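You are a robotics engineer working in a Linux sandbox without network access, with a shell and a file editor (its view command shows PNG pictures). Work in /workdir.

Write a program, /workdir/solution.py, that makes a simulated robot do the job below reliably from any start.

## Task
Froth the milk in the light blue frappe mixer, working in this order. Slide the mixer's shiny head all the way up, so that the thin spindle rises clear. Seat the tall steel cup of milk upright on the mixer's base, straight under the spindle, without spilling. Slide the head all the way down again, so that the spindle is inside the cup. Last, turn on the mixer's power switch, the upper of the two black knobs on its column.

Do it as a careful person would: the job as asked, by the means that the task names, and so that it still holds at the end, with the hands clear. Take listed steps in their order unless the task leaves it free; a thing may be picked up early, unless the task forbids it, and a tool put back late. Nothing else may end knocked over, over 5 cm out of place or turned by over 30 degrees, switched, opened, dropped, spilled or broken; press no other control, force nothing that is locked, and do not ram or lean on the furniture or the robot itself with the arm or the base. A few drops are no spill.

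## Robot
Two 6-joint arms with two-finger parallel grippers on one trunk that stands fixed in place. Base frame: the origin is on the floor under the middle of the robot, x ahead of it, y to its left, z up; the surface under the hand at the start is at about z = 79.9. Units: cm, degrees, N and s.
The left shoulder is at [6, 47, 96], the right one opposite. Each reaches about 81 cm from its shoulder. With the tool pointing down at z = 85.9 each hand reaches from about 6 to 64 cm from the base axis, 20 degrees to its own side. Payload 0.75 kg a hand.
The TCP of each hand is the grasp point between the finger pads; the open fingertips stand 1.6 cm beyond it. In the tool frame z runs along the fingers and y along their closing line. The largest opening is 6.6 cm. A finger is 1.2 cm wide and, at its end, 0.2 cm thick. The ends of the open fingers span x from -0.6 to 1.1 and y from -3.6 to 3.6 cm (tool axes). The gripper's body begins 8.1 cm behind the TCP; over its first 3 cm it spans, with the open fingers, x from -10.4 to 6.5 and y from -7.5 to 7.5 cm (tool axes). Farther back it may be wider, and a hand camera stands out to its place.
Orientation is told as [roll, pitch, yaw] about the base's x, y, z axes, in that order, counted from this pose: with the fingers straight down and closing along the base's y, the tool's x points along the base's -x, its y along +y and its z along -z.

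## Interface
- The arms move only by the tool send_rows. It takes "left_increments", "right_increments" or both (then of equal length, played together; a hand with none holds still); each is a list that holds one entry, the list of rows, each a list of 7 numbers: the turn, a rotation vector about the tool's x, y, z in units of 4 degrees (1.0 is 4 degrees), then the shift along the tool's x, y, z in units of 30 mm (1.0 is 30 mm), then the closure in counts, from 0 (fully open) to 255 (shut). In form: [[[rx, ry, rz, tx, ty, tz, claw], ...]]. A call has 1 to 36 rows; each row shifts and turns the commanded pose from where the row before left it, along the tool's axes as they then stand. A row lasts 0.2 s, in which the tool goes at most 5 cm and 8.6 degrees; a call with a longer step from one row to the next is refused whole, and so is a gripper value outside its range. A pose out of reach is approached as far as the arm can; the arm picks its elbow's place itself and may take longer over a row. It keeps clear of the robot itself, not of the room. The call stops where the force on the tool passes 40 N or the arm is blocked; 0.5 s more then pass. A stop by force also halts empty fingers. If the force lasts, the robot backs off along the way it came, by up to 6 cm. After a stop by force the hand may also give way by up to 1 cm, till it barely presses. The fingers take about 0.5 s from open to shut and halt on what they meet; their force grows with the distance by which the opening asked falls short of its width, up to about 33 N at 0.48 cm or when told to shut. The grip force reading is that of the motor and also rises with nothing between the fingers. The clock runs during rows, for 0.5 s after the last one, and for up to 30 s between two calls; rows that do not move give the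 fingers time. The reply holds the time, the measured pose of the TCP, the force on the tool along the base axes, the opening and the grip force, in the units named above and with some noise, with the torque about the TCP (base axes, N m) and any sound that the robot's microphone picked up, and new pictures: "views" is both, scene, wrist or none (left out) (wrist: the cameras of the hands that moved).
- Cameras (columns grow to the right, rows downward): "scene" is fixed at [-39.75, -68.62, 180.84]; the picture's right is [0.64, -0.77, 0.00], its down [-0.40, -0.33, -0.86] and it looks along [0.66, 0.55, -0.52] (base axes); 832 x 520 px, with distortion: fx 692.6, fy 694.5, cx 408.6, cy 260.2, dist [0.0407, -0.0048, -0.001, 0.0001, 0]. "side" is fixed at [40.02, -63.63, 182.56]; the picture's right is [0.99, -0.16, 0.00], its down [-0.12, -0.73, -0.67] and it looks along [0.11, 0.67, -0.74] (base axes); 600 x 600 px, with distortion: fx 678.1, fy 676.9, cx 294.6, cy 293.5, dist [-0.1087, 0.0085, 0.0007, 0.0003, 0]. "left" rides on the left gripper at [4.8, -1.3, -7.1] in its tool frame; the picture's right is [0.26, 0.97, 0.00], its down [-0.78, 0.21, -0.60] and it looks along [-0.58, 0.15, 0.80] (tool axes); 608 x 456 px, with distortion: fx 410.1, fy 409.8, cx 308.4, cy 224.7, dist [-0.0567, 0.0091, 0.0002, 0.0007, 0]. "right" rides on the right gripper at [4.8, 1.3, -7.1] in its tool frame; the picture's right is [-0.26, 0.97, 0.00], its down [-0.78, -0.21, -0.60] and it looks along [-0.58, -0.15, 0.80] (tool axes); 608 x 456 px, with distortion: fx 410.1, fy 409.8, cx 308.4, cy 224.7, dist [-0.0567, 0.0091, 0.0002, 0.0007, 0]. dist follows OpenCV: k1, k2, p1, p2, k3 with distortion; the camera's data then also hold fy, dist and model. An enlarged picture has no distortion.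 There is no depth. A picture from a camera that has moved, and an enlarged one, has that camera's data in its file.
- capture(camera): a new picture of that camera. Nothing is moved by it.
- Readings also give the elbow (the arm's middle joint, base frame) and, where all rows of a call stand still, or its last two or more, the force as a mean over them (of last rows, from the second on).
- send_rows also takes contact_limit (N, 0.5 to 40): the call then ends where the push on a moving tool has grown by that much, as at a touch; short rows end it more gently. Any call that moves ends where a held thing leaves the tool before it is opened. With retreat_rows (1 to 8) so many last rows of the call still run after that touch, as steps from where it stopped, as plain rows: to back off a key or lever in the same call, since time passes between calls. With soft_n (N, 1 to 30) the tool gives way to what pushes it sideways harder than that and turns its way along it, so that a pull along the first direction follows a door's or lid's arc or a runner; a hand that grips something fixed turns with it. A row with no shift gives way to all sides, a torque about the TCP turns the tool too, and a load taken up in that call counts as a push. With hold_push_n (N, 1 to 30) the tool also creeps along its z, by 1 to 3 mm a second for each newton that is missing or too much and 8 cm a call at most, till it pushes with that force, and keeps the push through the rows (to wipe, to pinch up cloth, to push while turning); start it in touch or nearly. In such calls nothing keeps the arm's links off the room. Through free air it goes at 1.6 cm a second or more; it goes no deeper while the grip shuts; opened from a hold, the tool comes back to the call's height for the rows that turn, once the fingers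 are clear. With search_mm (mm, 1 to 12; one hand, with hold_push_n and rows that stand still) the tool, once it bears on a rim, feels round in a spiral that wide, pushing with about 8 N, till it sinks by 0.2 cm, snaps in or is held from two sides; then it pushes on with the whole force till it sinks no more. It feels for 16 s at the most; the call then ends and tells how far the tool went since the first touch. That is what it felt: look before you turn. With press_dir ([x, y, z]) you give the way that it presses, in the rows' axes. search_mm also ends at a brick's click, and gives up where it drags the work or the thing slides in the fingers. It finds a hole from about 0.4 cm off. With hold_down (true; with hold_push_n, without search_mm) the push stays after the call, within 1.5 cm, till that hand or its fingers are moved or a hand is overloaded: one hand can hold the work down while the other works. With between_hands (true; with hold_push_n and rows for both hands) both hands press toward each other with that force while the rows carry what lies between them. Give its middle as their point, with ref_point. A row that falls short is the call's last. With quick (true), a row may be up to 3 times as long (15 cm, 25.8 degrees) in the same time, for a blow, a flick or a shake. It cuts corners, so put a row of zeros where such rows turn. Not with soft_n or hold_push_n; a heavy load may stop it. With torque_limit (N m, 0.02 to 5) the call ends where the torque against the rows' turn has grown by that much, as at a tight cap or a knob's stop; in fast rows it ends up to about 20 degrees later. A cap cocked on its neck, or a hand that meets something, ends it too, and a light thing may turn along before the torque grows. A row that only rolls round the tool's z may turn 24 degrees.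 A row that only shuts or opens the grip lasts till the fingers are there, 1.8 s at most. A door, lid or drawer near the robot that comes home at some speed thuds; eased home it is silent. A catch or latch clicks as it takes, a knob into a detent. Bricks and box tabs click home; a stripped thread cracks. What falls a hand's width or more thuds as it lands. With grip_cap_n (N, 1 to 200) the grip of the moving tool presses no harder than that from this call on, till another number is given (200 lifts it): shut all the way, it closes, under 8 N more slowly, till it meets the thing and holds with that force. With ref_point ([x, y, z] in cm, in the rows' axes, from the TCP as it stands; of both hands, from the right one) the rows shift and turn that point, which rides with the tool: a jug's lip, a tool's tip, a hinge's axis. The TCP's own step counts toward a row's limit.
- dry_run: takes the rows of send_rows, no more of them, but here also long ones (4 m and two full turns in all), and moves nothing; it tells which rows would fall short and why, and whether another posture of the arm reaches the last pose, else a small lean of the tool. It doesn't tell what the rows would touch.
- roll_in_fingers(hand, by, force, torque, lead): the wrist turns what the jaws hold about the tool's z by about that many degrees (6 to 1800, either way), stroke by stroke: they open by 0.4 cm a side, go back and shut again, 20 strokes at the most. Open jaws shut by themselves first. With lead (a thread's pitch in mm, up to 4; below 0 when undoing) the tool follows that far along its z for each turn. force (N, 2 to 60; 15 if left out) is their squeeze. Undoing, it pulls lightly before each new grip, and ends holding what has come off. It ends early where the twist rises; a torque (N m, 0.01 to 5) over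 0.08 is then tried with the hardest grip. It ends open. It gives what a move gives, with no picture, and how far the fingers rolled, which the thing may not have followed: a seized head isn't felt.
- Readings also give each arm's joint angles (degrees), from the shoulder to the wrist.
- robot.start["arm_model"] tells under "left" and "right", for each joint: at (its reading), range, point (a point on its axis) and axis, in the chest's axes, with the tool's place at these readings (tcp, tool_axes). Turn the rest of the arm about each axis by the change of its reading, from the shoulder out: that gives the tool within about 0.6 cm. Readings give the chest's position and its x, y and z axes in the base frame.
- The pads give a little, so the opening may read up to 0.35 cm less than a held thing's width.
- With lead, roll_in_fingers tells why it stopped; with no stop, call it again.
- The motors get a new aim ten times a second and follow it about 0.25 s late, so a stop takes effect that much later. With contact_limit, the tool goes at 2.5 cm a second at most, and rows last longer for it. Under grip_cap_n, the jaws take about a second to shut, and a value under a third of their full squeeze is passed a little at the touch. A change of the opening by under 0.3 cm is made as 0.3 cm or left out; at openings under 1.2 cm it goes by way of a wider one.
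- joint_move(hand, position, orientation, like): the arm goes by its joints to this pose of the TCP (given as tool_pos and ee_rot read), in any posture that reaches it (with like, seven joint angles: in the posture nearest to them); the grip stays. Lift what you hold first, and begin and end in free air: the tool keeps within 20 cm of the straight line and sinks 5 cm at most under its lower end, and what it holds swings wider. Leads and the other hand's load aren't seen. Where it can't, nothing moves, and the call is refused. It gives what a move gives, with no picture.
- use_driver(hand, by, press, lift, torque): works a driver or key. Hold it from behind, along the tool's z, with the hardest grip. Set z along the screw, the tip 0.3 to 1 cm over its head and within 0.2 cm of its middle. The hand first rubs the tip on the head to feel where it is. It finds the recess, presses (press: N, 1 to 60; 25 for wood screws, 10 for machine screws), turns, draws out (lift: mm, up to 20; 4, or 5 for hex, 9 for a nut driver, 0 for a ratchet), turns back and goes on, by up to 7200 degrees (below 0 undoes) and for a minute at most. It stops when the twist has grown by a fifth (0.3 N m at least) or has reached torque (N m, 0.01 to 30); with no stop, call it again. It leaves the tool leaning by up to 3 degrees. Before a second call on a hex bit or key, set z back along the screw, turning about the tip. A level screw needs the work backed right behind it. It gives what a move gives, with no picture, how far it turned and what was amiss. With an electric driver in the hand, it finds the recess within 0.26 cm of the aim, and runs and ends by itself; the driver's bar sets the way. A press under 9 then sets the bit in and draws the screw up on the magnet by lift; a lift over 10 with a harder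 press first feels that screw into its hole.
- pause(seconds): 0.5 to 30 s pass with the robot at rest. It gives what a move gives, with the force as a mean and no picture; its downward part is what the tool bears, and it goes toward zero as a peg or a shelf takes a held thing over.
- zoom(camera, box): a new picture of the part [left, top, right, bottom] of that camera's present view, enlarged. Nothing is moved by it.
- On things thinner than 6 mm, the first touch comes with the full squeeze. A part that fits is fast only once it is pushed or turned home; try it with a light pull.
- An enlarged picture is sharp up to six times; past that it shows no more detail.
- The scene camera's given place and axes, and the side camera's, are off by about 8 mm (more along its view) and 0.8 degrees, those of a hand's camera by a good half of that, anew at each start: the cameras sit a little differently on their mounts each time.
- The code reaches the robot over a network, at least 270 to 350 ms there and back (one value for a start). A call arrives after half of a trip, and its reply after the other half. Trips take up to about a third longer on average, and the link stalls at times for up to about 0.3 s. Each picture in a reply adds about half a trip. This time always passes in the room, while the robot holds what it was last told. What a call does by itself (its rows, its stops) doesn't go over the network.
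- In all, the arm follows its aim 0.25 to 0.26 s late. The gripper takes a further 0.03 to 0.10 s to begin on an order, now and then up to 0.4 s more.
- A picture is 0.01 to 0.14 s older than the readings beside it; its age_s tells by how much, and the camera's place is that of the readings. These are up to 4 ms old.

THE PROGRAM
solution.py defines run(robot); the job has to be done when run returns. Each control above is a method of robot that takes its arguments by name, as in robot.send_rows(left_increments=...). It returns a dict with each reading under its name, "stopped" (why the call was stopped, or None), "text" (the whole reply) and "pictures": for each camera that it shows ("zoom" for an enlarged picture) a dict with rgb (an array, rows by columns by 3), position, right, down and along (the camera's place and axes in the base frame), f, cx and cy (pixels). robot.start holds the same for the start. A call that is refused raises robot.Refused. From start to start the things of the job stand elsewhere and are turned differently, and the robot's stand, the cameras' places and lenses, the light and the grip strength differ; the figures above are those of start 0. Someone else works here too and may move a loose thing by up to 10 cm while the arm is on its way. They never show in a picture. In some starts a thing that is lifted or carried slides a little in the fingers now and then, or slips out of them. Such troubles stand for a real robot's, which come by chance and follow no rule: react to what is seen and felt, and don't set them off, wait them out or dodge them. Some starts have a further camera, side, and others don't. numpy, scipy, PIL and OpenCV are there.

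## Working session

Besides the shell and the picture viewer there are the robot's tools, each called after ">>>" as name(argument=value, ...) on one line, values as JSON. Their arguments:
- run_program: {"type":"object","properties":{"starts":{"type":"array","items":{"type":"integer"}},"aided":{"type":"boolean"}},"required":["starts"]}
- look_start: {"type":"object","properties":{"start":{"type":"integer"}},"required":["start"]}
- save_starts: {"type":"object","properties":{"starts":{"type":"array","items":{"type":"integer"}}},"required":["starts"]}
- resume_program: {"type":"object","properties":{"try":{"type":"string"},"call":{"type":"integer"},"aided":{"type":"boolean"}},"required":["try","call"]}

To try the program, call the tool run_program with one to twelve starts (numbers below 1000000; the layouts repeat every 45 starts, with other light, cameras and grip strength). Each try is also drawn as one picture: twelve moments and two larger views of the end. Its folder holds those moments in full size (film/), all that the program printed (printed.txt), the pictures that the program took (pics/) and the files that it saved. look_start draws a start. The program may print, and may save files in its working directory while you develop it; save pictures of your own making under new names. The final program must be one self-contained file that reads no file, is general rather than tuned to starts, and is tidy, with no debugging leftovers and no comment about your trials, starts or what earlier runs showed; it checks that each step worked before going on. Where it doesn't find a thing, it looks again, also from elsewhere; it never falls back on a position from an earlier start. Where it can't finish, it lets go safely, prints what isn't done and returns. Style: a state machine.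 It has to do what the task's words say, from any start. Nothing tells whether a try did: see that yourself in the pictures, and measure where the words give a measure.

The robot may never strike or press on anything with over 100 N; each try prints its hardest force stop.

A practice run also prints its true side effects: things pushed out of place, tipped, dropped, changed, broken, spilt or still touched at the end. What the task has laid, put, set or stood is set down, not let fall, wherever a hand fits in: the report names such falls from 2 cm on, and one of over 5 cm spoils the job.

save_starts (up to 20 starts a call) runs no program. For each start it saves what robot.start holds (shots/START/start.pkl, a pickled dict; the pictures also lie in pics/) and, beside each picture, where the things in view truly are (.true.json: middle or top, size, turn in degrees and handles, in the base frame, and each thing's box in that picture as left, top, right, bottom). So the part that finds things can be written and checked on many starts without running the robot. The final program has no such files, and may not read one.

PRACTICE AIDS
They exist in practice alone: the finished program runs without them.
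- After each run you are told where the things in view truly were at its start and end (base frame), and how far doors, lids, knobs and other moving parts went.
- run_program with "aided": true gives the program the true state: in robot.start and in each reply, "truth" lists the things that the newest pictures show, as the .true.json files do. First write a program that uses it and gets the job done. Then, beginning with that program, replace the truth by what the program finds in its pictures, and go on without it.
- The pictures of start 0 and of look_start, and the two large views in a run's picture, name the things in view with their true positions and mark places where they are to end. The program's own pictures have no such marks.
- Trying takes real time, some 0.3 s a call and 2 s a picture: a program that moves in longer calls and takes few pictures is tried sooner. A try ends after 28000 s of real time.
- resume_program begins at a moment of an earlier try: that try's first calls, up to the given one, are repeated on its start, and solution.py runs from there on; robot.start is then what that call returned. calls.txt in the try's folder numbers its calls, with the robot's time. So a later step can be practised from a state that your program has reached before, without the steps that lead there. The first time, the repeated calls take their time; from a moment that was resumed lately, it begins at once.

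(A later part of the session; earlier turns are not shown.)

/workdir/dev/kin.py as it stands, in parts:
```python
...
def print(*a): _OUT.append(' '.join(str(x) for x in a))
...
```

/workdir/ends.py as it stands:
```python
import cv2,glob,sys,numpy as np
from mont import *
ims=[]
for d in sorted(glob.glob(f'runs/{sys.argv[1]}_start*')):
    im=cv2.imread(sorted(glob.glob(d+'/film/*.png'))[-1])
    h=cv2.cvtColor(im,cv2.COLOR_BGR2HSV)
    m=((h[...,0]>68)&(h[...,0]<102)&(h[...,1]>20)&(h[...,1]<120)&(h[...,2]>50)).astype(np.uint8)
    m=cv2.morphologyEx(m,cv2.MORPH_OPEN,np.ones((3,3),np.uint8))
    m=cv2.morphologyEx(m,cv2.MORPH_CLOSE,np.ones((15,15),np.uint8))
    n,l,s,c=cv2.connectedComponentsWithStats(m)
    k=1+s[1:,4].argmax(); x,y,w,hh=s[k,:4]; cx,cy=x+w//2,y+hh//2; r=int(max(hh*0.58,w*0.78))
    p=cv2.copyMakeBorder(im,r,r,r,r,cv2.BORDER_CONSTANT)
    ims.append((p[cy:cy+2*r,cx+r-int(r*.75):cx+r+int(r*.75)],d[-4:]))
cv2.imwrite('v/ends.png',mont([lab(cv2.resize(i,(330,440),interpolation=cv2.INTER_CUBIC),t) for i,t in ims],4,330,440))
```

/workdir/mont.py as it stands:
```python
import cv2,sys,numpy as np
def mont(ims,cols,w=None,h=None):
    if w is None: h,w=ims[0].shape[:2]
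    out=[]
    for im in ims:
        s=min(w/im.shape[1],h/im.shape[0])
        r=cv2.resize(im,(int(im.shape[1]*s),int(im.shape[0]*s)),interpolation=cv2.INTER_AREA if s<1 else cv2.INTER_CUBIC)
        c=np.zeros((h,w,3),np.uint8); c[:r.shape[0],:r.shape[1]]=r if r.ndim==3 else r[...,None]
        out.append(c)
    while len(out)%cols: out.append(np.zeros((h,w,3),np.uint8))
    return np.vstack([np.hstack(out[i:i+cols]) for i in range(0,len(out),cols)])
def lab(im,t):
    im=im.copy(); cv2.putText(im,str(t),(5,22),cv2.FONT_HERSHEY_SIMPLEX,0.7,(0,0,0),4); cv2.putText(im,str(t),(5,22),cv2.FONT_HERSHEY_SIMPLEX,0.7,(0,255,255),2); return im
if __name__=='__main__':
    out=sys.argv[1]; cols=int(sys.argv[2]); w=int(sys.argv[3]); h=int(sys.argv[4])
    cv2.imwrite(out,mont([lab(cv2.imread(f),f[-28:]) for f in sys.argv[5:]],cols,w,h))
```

```bash
cd /workdir && python3 - <<'E'
import numpy as np
d={2038:([68.5,-17.6,88.0],-60,[69.3,-19.1,82.3]),2039:([65.5,-4.8,87.9],156,[63.9,-4.2,82.2]),2040:([60.3,.2,88.8],-47,[61.3,-1,83.1]),
2041:([65.4,-3.5,89.0],-177,[63.8,-3.9,83.2]),2042:([60.5,0,87.8],-162,[58.9,-.5,82.0]),2043:([64.8,19.3,89.3],144,[63.4,20.2,83.6]),
2044:([65.5,-38.3,89.0],-139,[63.9,-39.3,83.3]),2045:([72.3,-12.9,88.2],-129,[71.3,-14.4,82.4]),2046:([61.4,-.6,89.4],-39,[62.7,-1.8,83.6]),
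2047:([63.5,3.5,89.7],165,[61.5,3.8,84.0]),2048:([65.2,-12.2,89.4],95,[64.9,-10.7,83.7]),2049:([60.0,-2.3,88.7],54,[61.0,-.7,82.9])}
for k,(m,t,s) in d.items():
    a=np.array(m[:2])+1.65*np.array([np.cos(np.radians(t)),np.sin(np.radians(t))])-s[:2]
    print(k,a.round(2),round(np.hypot(*a),2),'z',round(m[2]-s[2],1))
E
python3 ends.py 054; cat src/c_vision.py
```

```text
2038 [0.03 0.07] 0.08 z 5.7
2039 [0.09 0.07] 0.12 z 5.7
2040 [ 0.13 -0.01] 0.13 z 5.7
2041 [-0.05  0.31] 0.32 z 5.8
2042 [ 0.03 -0.01] 0.03 z 5.8
2043 [0.07 0.07] 0.1 z 5.7
2044 [ 0.35 -0.08] 0.36 z 5.7
2045 [-0.04  0.22] 0.22 z 5.8
2046 [-0.02  0.16] 0.16 z 5.8
2047 [0.41 0.13] 0.43 z 5.7
2048 [0.16 0.14] 0.21 z 5.7
2049 [-0.03 -0.27] 0.27 z 5.8
# ---------------------------------------------------------------------------- seeing

def blur(image, sigma):
    return cv2.GaussianBlur(image, (0, 0), sigma)


def sample(image, pixels):
    grid = pixels.reshape(-1, pixels.shape[-2], 2).astype(np.float32)
    values = cv2.remap(image, np.clip(grid, -9, 9999), None, cv2.INTER_LINEAR)
    return values.reshape(pixels.shape[:-1] + image.shape[2:])


class View:
    """An undistorted picture. Its pose is the camera's place, at first in the robot's base frame."""

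    def __init__(self, picture):
        self.focal = np.array([picture["f"], picture.get("fy", picture["f"])], float)
        self.centre = np.array([picture["cx"], picture["cy"]], float)
        rgb = np.asarray(picture["rgb"], np.float32)
        self.size = rgb.shape[1::-1]
        if picture.get("dist") is not None:
            lens = np.vstack([np.c_[np.diag(self.focal), self.centre], EZ])
            maps = cv2.initUndistortRectifyMap(lens, np.array(picture["dist"], float), None, lens,
                                               self.size, cv2.CV_32FC1)
            rgb = cv2.remap(rgb, *maps, cv2.INTER_LINEAR, borderMode=cv2.BORDER_REPLICATE)
        self.rgb = blur(rgb, 0.7)
        axes = np.c_[picture["right"], picture["down"], picture["along"]]
        self.pose = frame(Rotation.from_matrix(axes).as_matrix(), picture["position"])
        self.free = np.ones(rgb.shape[:2], np.float32)

    @property
    def eye(self):
        return self.pose[:3, 3]

    def project(self, points, pose=None):
        pose = self.pose if pose is None else pose
        local = (points - pose[:3, 3]) @ pose[:3, :3]
        return local[..., :2] / np.maximum(local[..., 2:], 0.3) * self.focal + self.centre

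    def across(self, normals):
        """The normals in the picture of planes through the eye."""
        return unit((normals @ self.pose[:3, :3])[..., :2])

    def pixels_per_cm(self, point):
        return self.focal[0] / norm(point - self.eye)

    def on_level(self, pixel, height):
        ray = self.pose[:3, :3] @ np.r_[(pixel - self.centre) / self.focal, 1]
        return self.eye + ray * (height - self.eye[2]) / min(ray[2], -0.05)

    def mask_fingers(self, mount, opening):
        mask = np.zeros(self.free.shape, np.uint8)
        for hull in FINGER_HULLS:
            for corners in both_fingers(hull, opening):
                cv2.fillConvexPoly(mask, cv2.convexHull(self.project(corners, mount).astype(np.int32)), 1)
        self.free = 1 - cv2.dilate(mask, np.ones((7, 7), np.uint8)).astype(np.float32)

    def paint(self):
        """How surely each pixel is light blue, and a linear shade that places its edges."""
        red, green, blue = cv2.split(self.rgb)
        cyan = (green + blue) / 2
        hue = np.log((cyan + 20) / (red + 20))
        level = np.clip(0.5 + hue / 0.24, 0, 1) * np.clip((blue - 25) / 40, 0, 1)
        return level * np.clip((blue / (green + 1) - 0.7) / 0.12, 0, 1), 1.1 * cyan - red

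    def darkness(self):
        return np.clip((130 - self.rgb.max(-1)) / 70, 0, 1), -self.rgb.mean(-1)

    def grain(self, sigma):
        """The edges' direction as a vector of twice their angle, and their energy."""
        shade = np.log(self.rgb + 30)
        gy, gx = np.gradient(shade, axis=(0, 1))
        xx, yy, xy = (blur(g.mean(-1), sigma) for g in (gx * gx, gy * gy, gx * gy))
        return np.dstack([xx - yy, 2 * xy]), xx + yy


def doubled(normals):
    x, y = normals[..., 0], normals[..., 1]
    return np.stack([x * x - y * y, 2 * x * y], -1)


def softened(residuals, scale):
    """Residuals in which outliers count for little."""
    return np.sign(residuals) * scale * np.sqrt(np.log1p((residuals / scale) ** 2))


def slide_outline(view, level, points, normals, reach):
    """The pixels of the outline once it is shifted, rolled and scaled onto the level's edges."""
    slope = np.dstack(np.gradient(blur(level, 4))[::-1]) * view.free[..., None]
    steps = np.arange(-reach, reach + 1, 4)
    shifts = np.stack(np.meshgrid(steps, steps), -1).reshape(-1, 1, 2)
    pixels, across = view.project(points), view.across(normals)
    middle = np.clip(pixels, 0, view.size).mean(0)
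    best, best_score = pixels, -np.inf
    for roll, scale in itertools.product((-6, -3, 0, 3, 6), (0.9, 0.95, 1, 1.05, 1.1)):
        tries = scale * (pixels - middle) @ turn(EZ, roll)[:2, :2] + middle + shifts
        scores = -np.einsum("ijk,jk->i", sample(slope, tries), across)
        if scores.max() > best_score:
            best, best_score = tries[scores.argmax()], scores.max()
    return best


def peaks(offsets, strength):
    """The index and the interpolated offset of each row's maximum."""
    index = np.clip(strength.argmax(1), 1, len(offsets) - 2)
    a, b, c = (strength[np.arange(len(index)), index + k] for k in (-1, 0, 1))
    part = np.clip((c - a) / np.maximum(2 * b - a - c, 1e-9), -1, 1) / 2
    return index, offsets[index] + part * (offsets[1] - offsets[0])


def fit_outline(view, layers, outline, spread, reach):
    """Correct the view's pose till the outline lies on the edges of the layers.

    The columns of spread are the pose's likely errors, as twists in the outline's frame. Gives the
    number and share of the points that match, and the weights (information) of the fitted twist.
    """
    level, shade = layers
    start, x = view.pose, np.zeros(spread.shape[1] + 1)

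    def pose(x):
        return twist(spread @ x[:-1]) @ start

    points, normals = outline(view.eye)
    near = sample(view.free, view.project(points)) > 0 if len(points) else np.zeros(0, bool)
    if near.sum() < 15:
        return 0, 0.0, None
    if reach:
        slid = slide_outline(view, level, points, normals, reach)[near]
        x = least_squares(lambda x: np.r_[(view.project(points[near], pose(x)) - slid).ravel() / 20, x], x).x
        view.pose = pose(x)
    for width in (10, 6, 3):
        points, normals = outline(view.eye)
        offsets = np.arange(-width - 2, width + 2.1, 0.5)
        pixels, across = view.project(points), view.across(normals)
        lines = pixels[:, None] + offsets[:, None] * across[:, None]
        levels, shades = sample(level, lines), sample(shade, lines)
        drop = levels[:, :-8] - levels[:, 8:]
        steep = np.maximum(shades[:, 3:-5] - shades[:, 5:-3], 0)
        index, offset = peaks(offsets[4:-4], steep * np.clip(drop, 0, 0.6))
        visible = sample(view.free, lines).min(1) > 0.99
        found = visible & (drop[np.arange(len(index)), index] > 0.25)
        edges, points, across = (pixels + offset[:, None] * across)[found], points[found], across[found]

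        def misses(camera):
            return ((view.project(points, camera) - edges) * across).sum(1)

        x = least_squares(lambda x: np.r_[softened(misses(pose(x)) + x[-1] / 2, width / 4), x], x).x
        view.pose = pose(x)
    rest = misses(view.pose)
    good = abs(rest + x[-1] / 2) < 1.3
    slopes = np.array([(misses(twist(step) @ view.pose) - rest)[good] for step in np.eye(6) / 100]) * 100
    return good.sum(), good.sum() / max(visible.sum(), 1), slopes @ slopes.T / 6


def fit_mount(picture, side):
    """The hand camera's true pose in the tool's frame, from where it sees the open fingers."""
    sign = 1 if side == "right" else -1
    view = View(picture)
    view.pose = frame(turn(EZ, 90 + sign * 14.85) @ turn(EX, -36.65), (4.8, sign * 1.3, -7.1))
    spread = np.kron(np.eye(2), view.pose[:3, :3]) * [0.3, 0.3, 0.5, 0.2, 0.2, 0.2]
    _, share, _ = fit_outline(view, view.darkness(), finger_outline, spread, 48)
    return view.pose, share


def fit_mixer(view, mixer, reach, tilt):
    """Improve a guess of the mixer's pose in the base frame; gives the points that match, and it."""
    camera, view.pose = view.pose, inv(mixer) @ view.pose
    count, share, _ = fit_outline(view, view.paint(), lambda eye: mixer_outline(eye, head_boxes(0)),
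                                  np.diag([12, 12, 0.4 + tilt, tilt, tilt, 8]), reach)
    mixer, view.pose = camera @ inv(view.pose), camera
    return count if share > 0.4 else 0, mixer


def locate_mixer(view, tilt=0.3):
    """The mixer's pose in the base frame, tried at each large light blue patch, or None."""
    mask = (blur(view.paint()[0], 2) > 0.6).astype(np.uint8)
    _, _, stats, centres = cv2.connectedComponentsWithStats(cv2.dilate(mask, np.ones((7, 7), np.uint8)))
    height = COUNTER_ABOVE_FLOOR - COUNTER
    places = [view.on_level(centres[k], height + 17) - [9, 0, 17]
              for k in 1 + np.argsort(-stats[1:, cv2.CC_STAT_AREA])[:8]]
    best, most = None, 60
    for place in [p for p in places if 20 < p[0] < 120 and abs(p[1]) < 110][:3]:
        for yaw in (0, -20, 20):
            _, mixer = fit_mixer(view, frame(turn(EZ, yaw), place), 80, tilt)
            count, mixer = fit_mixer(view, mixer, 12, tilt)
            if count > most:
                best, most = mixer, count
            if most > 130:
                return best
    return best


def upright(pose, height):
    return frame(turn(EZ, bearing(pose[:, 0])), (*pose[:2, 3], height))


def cup_outline(eye, feet):
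    """Points and tangents for cups that stand at these feet: the rim (32), foot and sides."""
    facing = np.degrees(np.arctan2(eye[1] - feet[:, 1], eye[0] - feet[:, 0]))[:, None]
    angle = facing + np.r_[np.arange(32) * 11.25, np.linspace(-70, 70, 9), [-85] * 4, [85] * 4]
    radius = np.r_[[RIM_RADIUS] * 32, [CUP_RADIUS] * 9, [4, 4, 3.8, 3.6] * 2]
    height = np.r_[[CUP_HEIGHT] * 32, [0.1] * 9, [1, 2.5, 8.5, 10] * 2]
    points = feet[:, None] + radius[:, None] * heading(angle) + height[:, None] * EZ
    tangents = heading(angle + 90)
    tangents[:, 41:] = EZ
    return points, tangents


def support(places):
    """The height of what a cup would stand on at these places."""
    places = np.asarray(places)[..., :2]
    return np.where(((places > BASE[0, :2]) & (places < BASE[1, :2])).all(-1), 0.0, COUNTER)


def line_scores(view, field, points, tangents):
    """How well the edges in the picture run along these tangents, from -1 to 1, and which are seen."""
    pixels = view.project(points)
    across = view.across(np.cross(tangents, points - view.eye))
    return (sample(field, pixels) * doubled(across)).sum(-1), sample(view.free, pixels)


def edge_field(view, sigma, contrast):
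    direction, energy = view.grain(sigma)
    return direction / (energy + contrast ** 2 / sigma)[..., None]


def cup_scores(view, field, feet):
    scores, seen = line_scores(view, field, *cup_outline(view.eye, feet))
    ends = np.r_[6:11, 22:27]
    rim = (scores * seen)[:, :32].sum(1) / np.maximum(seen[:, :32].sum(1), 26)
    rim_ends = (scores * seen)[:, ends].sum(1) / np.maximum(seen[:, ends].sum(1), 7)
    body = ((scores * seen)[:, 32:].sum(1) + 0.5) / (seen[:, 32:].sum(1) + 2)
    return 0.5 * rim + 0.25 * rim_ends + 0.25 * body


def fit_rim(view, foot):
    """The foot of an upright cup, moved on its level till its rim fits the picture."""
    scale = view.pixels_per_cm(foot + EZ * CUP_HEIGHT)
    direction, _ = view.grain(np.clip(0.08 * scale, 0.8, 3))
    points, tangents = (a[0, :32] for a in cup_outline(view.eye, foot[None]))
    x = np.zeros(2)
    for width in np.maximum(np.array([0.5, 0.3, 0.2]) * scale, 2):
        pixels = view.project(points + [*x, 0])
        across = view.across(np.cross(tangents, points - view.eye))
        offsets = np.linspace(-width, width, 21)
        lines = pixels[:, None] + offsets[:, None] * across[:, None]
        _, offset = peaks(offsets, (sample(direction, lines) * doubled(across)[:, None]).sum(-1))
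        edges = pixels + offset[:, None] * across
        across = across * (sample(view.free, lines).min(1, keepdims=True) > 0.99)
        x = least_squares(lambda x: np.r_[softened(
            ((view.project(points + [*x, 0]) - edges) * across).sum(1), width / 2) / 2, x], x).x
    return foot + [*x, 0]


def find_cups(view, area, count=1):
    """The likeliest feet of the cup within an area (two corners), each with a score up to 1."""
    scale = view.pixels_per_cm(np.r_[np.mean(area, 0), CUP_HEIGHT + COUNTER])
    grid = np.stack(np.meshgrid(*(np.arange(a, b, 0.4) for a, b in zip(*area))), -1).reshape(-1, 2)
    feet = np.c_[grid, support(grid)]
    field = edge_field(view, np.clip(0.2 * scale, 1, 4), 0.03)
    batches = np.array_split(feet, 1 + len(feet) // 4000)
    scores = np.concatenate([cup_scores(view, field, batch) for batch in batches])
    field = edge_field(view, np.clip(0.1 * scale, 0.8, 2.5), 0.03)
    found = []
    for _ in range(count + 2):
        foot = feet[scores.argmax()]
        scores[norm(feet - foot, axis=1) < 2.5] = -1
        foot = fit_rim(view, foot)
        found.append((cup_scores(view, field, foot[None])[0], foot))
    return sorted(found, key=lambda cup: -cup[0])[:count]


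def spindle_in_cup(view):
    score, foot = find_cups(view, square((0, 0), 3))[0]
    return score > 0.55 and norm(foot) < 1.5


def rim_drop(view, pinch, foot):
    """How far the rim of a cup, pinched with its foot here, has slid down since; with a score."""
    angle = bearing(view.eye - foot) + np.linspace(-60, 60, 40)
    near_rim = foot + RIM_RADIUS * heading(angle) + CUP_HEIGHT * EZ
    tries = np.array(list(itertools.product(np.arange(-0.8, 2.5, 0.05), range(-4, 17), range(-12, 13, 4))))
    turns = turn(tries[:, 1:] @ [heading(bearing(foot - pinch) - 90), EZ], 1).transpose(0, 2, 1)
    points = (near_rim - pinch) @ turns + pinch - tries[:, :1, None] * EZ
    scores, seen = line_scores(view, edge_field(view, 3, 0.03), points, heading(angle + 90) @ turns)
    oddness = norm((tries - [0, 6, 0]) / [2, 4, 5], axis=1) ** 2
    scores = (scores * seen).sum(1) / (seen.sum(1) + 4) - 0.01 * oddness
    return scores.max(), tries[scores.argmax(), 0]


def handle_votes(view, foot):
    """For each of HANDLE_ANGLES, how much the picture speaks for the cup's handle pointing there."""
    radius = np.r_[np.linspace(4.0, 6.2, 8), [6.8] * 8]
    height = np.r_[[10.2] * 8, np.linspace(3.2, 9.0, 8)]
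    outward = heading(HANDLE_ANGLES)[:, None]
    points = foot + radius[:, None] * outward + height[:, None] * EZ
    tangents = np.where((radius < 6.5)[:, None], outward, EZ)
    field = edge_field(view, np.clip(0.25 * view.pixels_per_cm(foot + 9 * EZ), 1, 6), 0.06)
    scores, seen = line_scores(view, field, points, tangents)
    rays = points[..., None, :] + np.arange(1, 16)[:, None] * unit(view.eye - points)[..., None, :] - foot
    hidden = ((norm(rays[..., :2], axis=-1) < CUP_RADIUS) & (rays[..., 2] < CUP_HEIGHT)).any(-1)
    return ((scores - 0.25) * seen * ~hidden).sum(1)


def head_lift(view):
    """How far the head stands above its lowest place, with a score up to 1."""
    corners = BAR + np.array([[4.5, -3.5, 0], [0, -3.5, 0], [0, 3.5, 0], [4.5, 3.5, 0]])
    core = np.vstack([np.linspace(a, b, n + 2)[1:-1] for a, b, n in zip(corners, corners[1:], (4, 8, 4))])
    along = np.repeat([EX, EY, EX], (4, 8, 4), 0)
    ring = bearing(view.eye) + np.linspace(-70, 70, 12)
    field = edge_field(view, 1.2, 0.04)
    dark = np.clip((150 - view.rgb.max(-1)) / 60, 0, 1)
    best = (0.0, 0.0)
    for lift in np.arange(-1, HEAD_TRAVEL + 1, 0.05):
        centre = core + EZ * lift
        side = 0.7 * unit(np.cross(along, centre - view.eye))
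        points = np.vstack([centre + side, centre - side, 5 * heading(ring) + EZ * (20 + lift)])
        scores, seen = line_scores(view, field, points, np.vstack([along, along, heading(ring + 90)]))
        score = (scores * seen).sum() / max(seen.sum(), 30) * sample(dark, view.project(centre)).mean()
        best = max(best, (score, lift))
    return best


def knob_angle(view):
    """How far the power knob's white stripe is turned clockwise from upright, with its contrast."""
    angles = np.arange(-40, 131, 2)
    stripe = np.roll(heading(angles + 90), 1, -1)[:, None] * np.linspace(0.5, 1.3, 6)[:, None]
    across = unit(np.cross(EX, stripe))
    shade = view.rgb.min(-1) * view.free
    best = (0.0, 0.0)
    for shift in itertools.product([-2.25], *[np.linspace(-0.2, 0.2, 11)] * 2):
        on, left, right = (sample(shade, view.project(POWER_KNOB + shift + stripe + k * across))
                           for k in (0, -0.3, 0.3))
        contrast = (on - np.maximum(left, right)).mean(1)
        best = max(best, (contrast.max(), angles[contrast.argmax()]))
    return best
```

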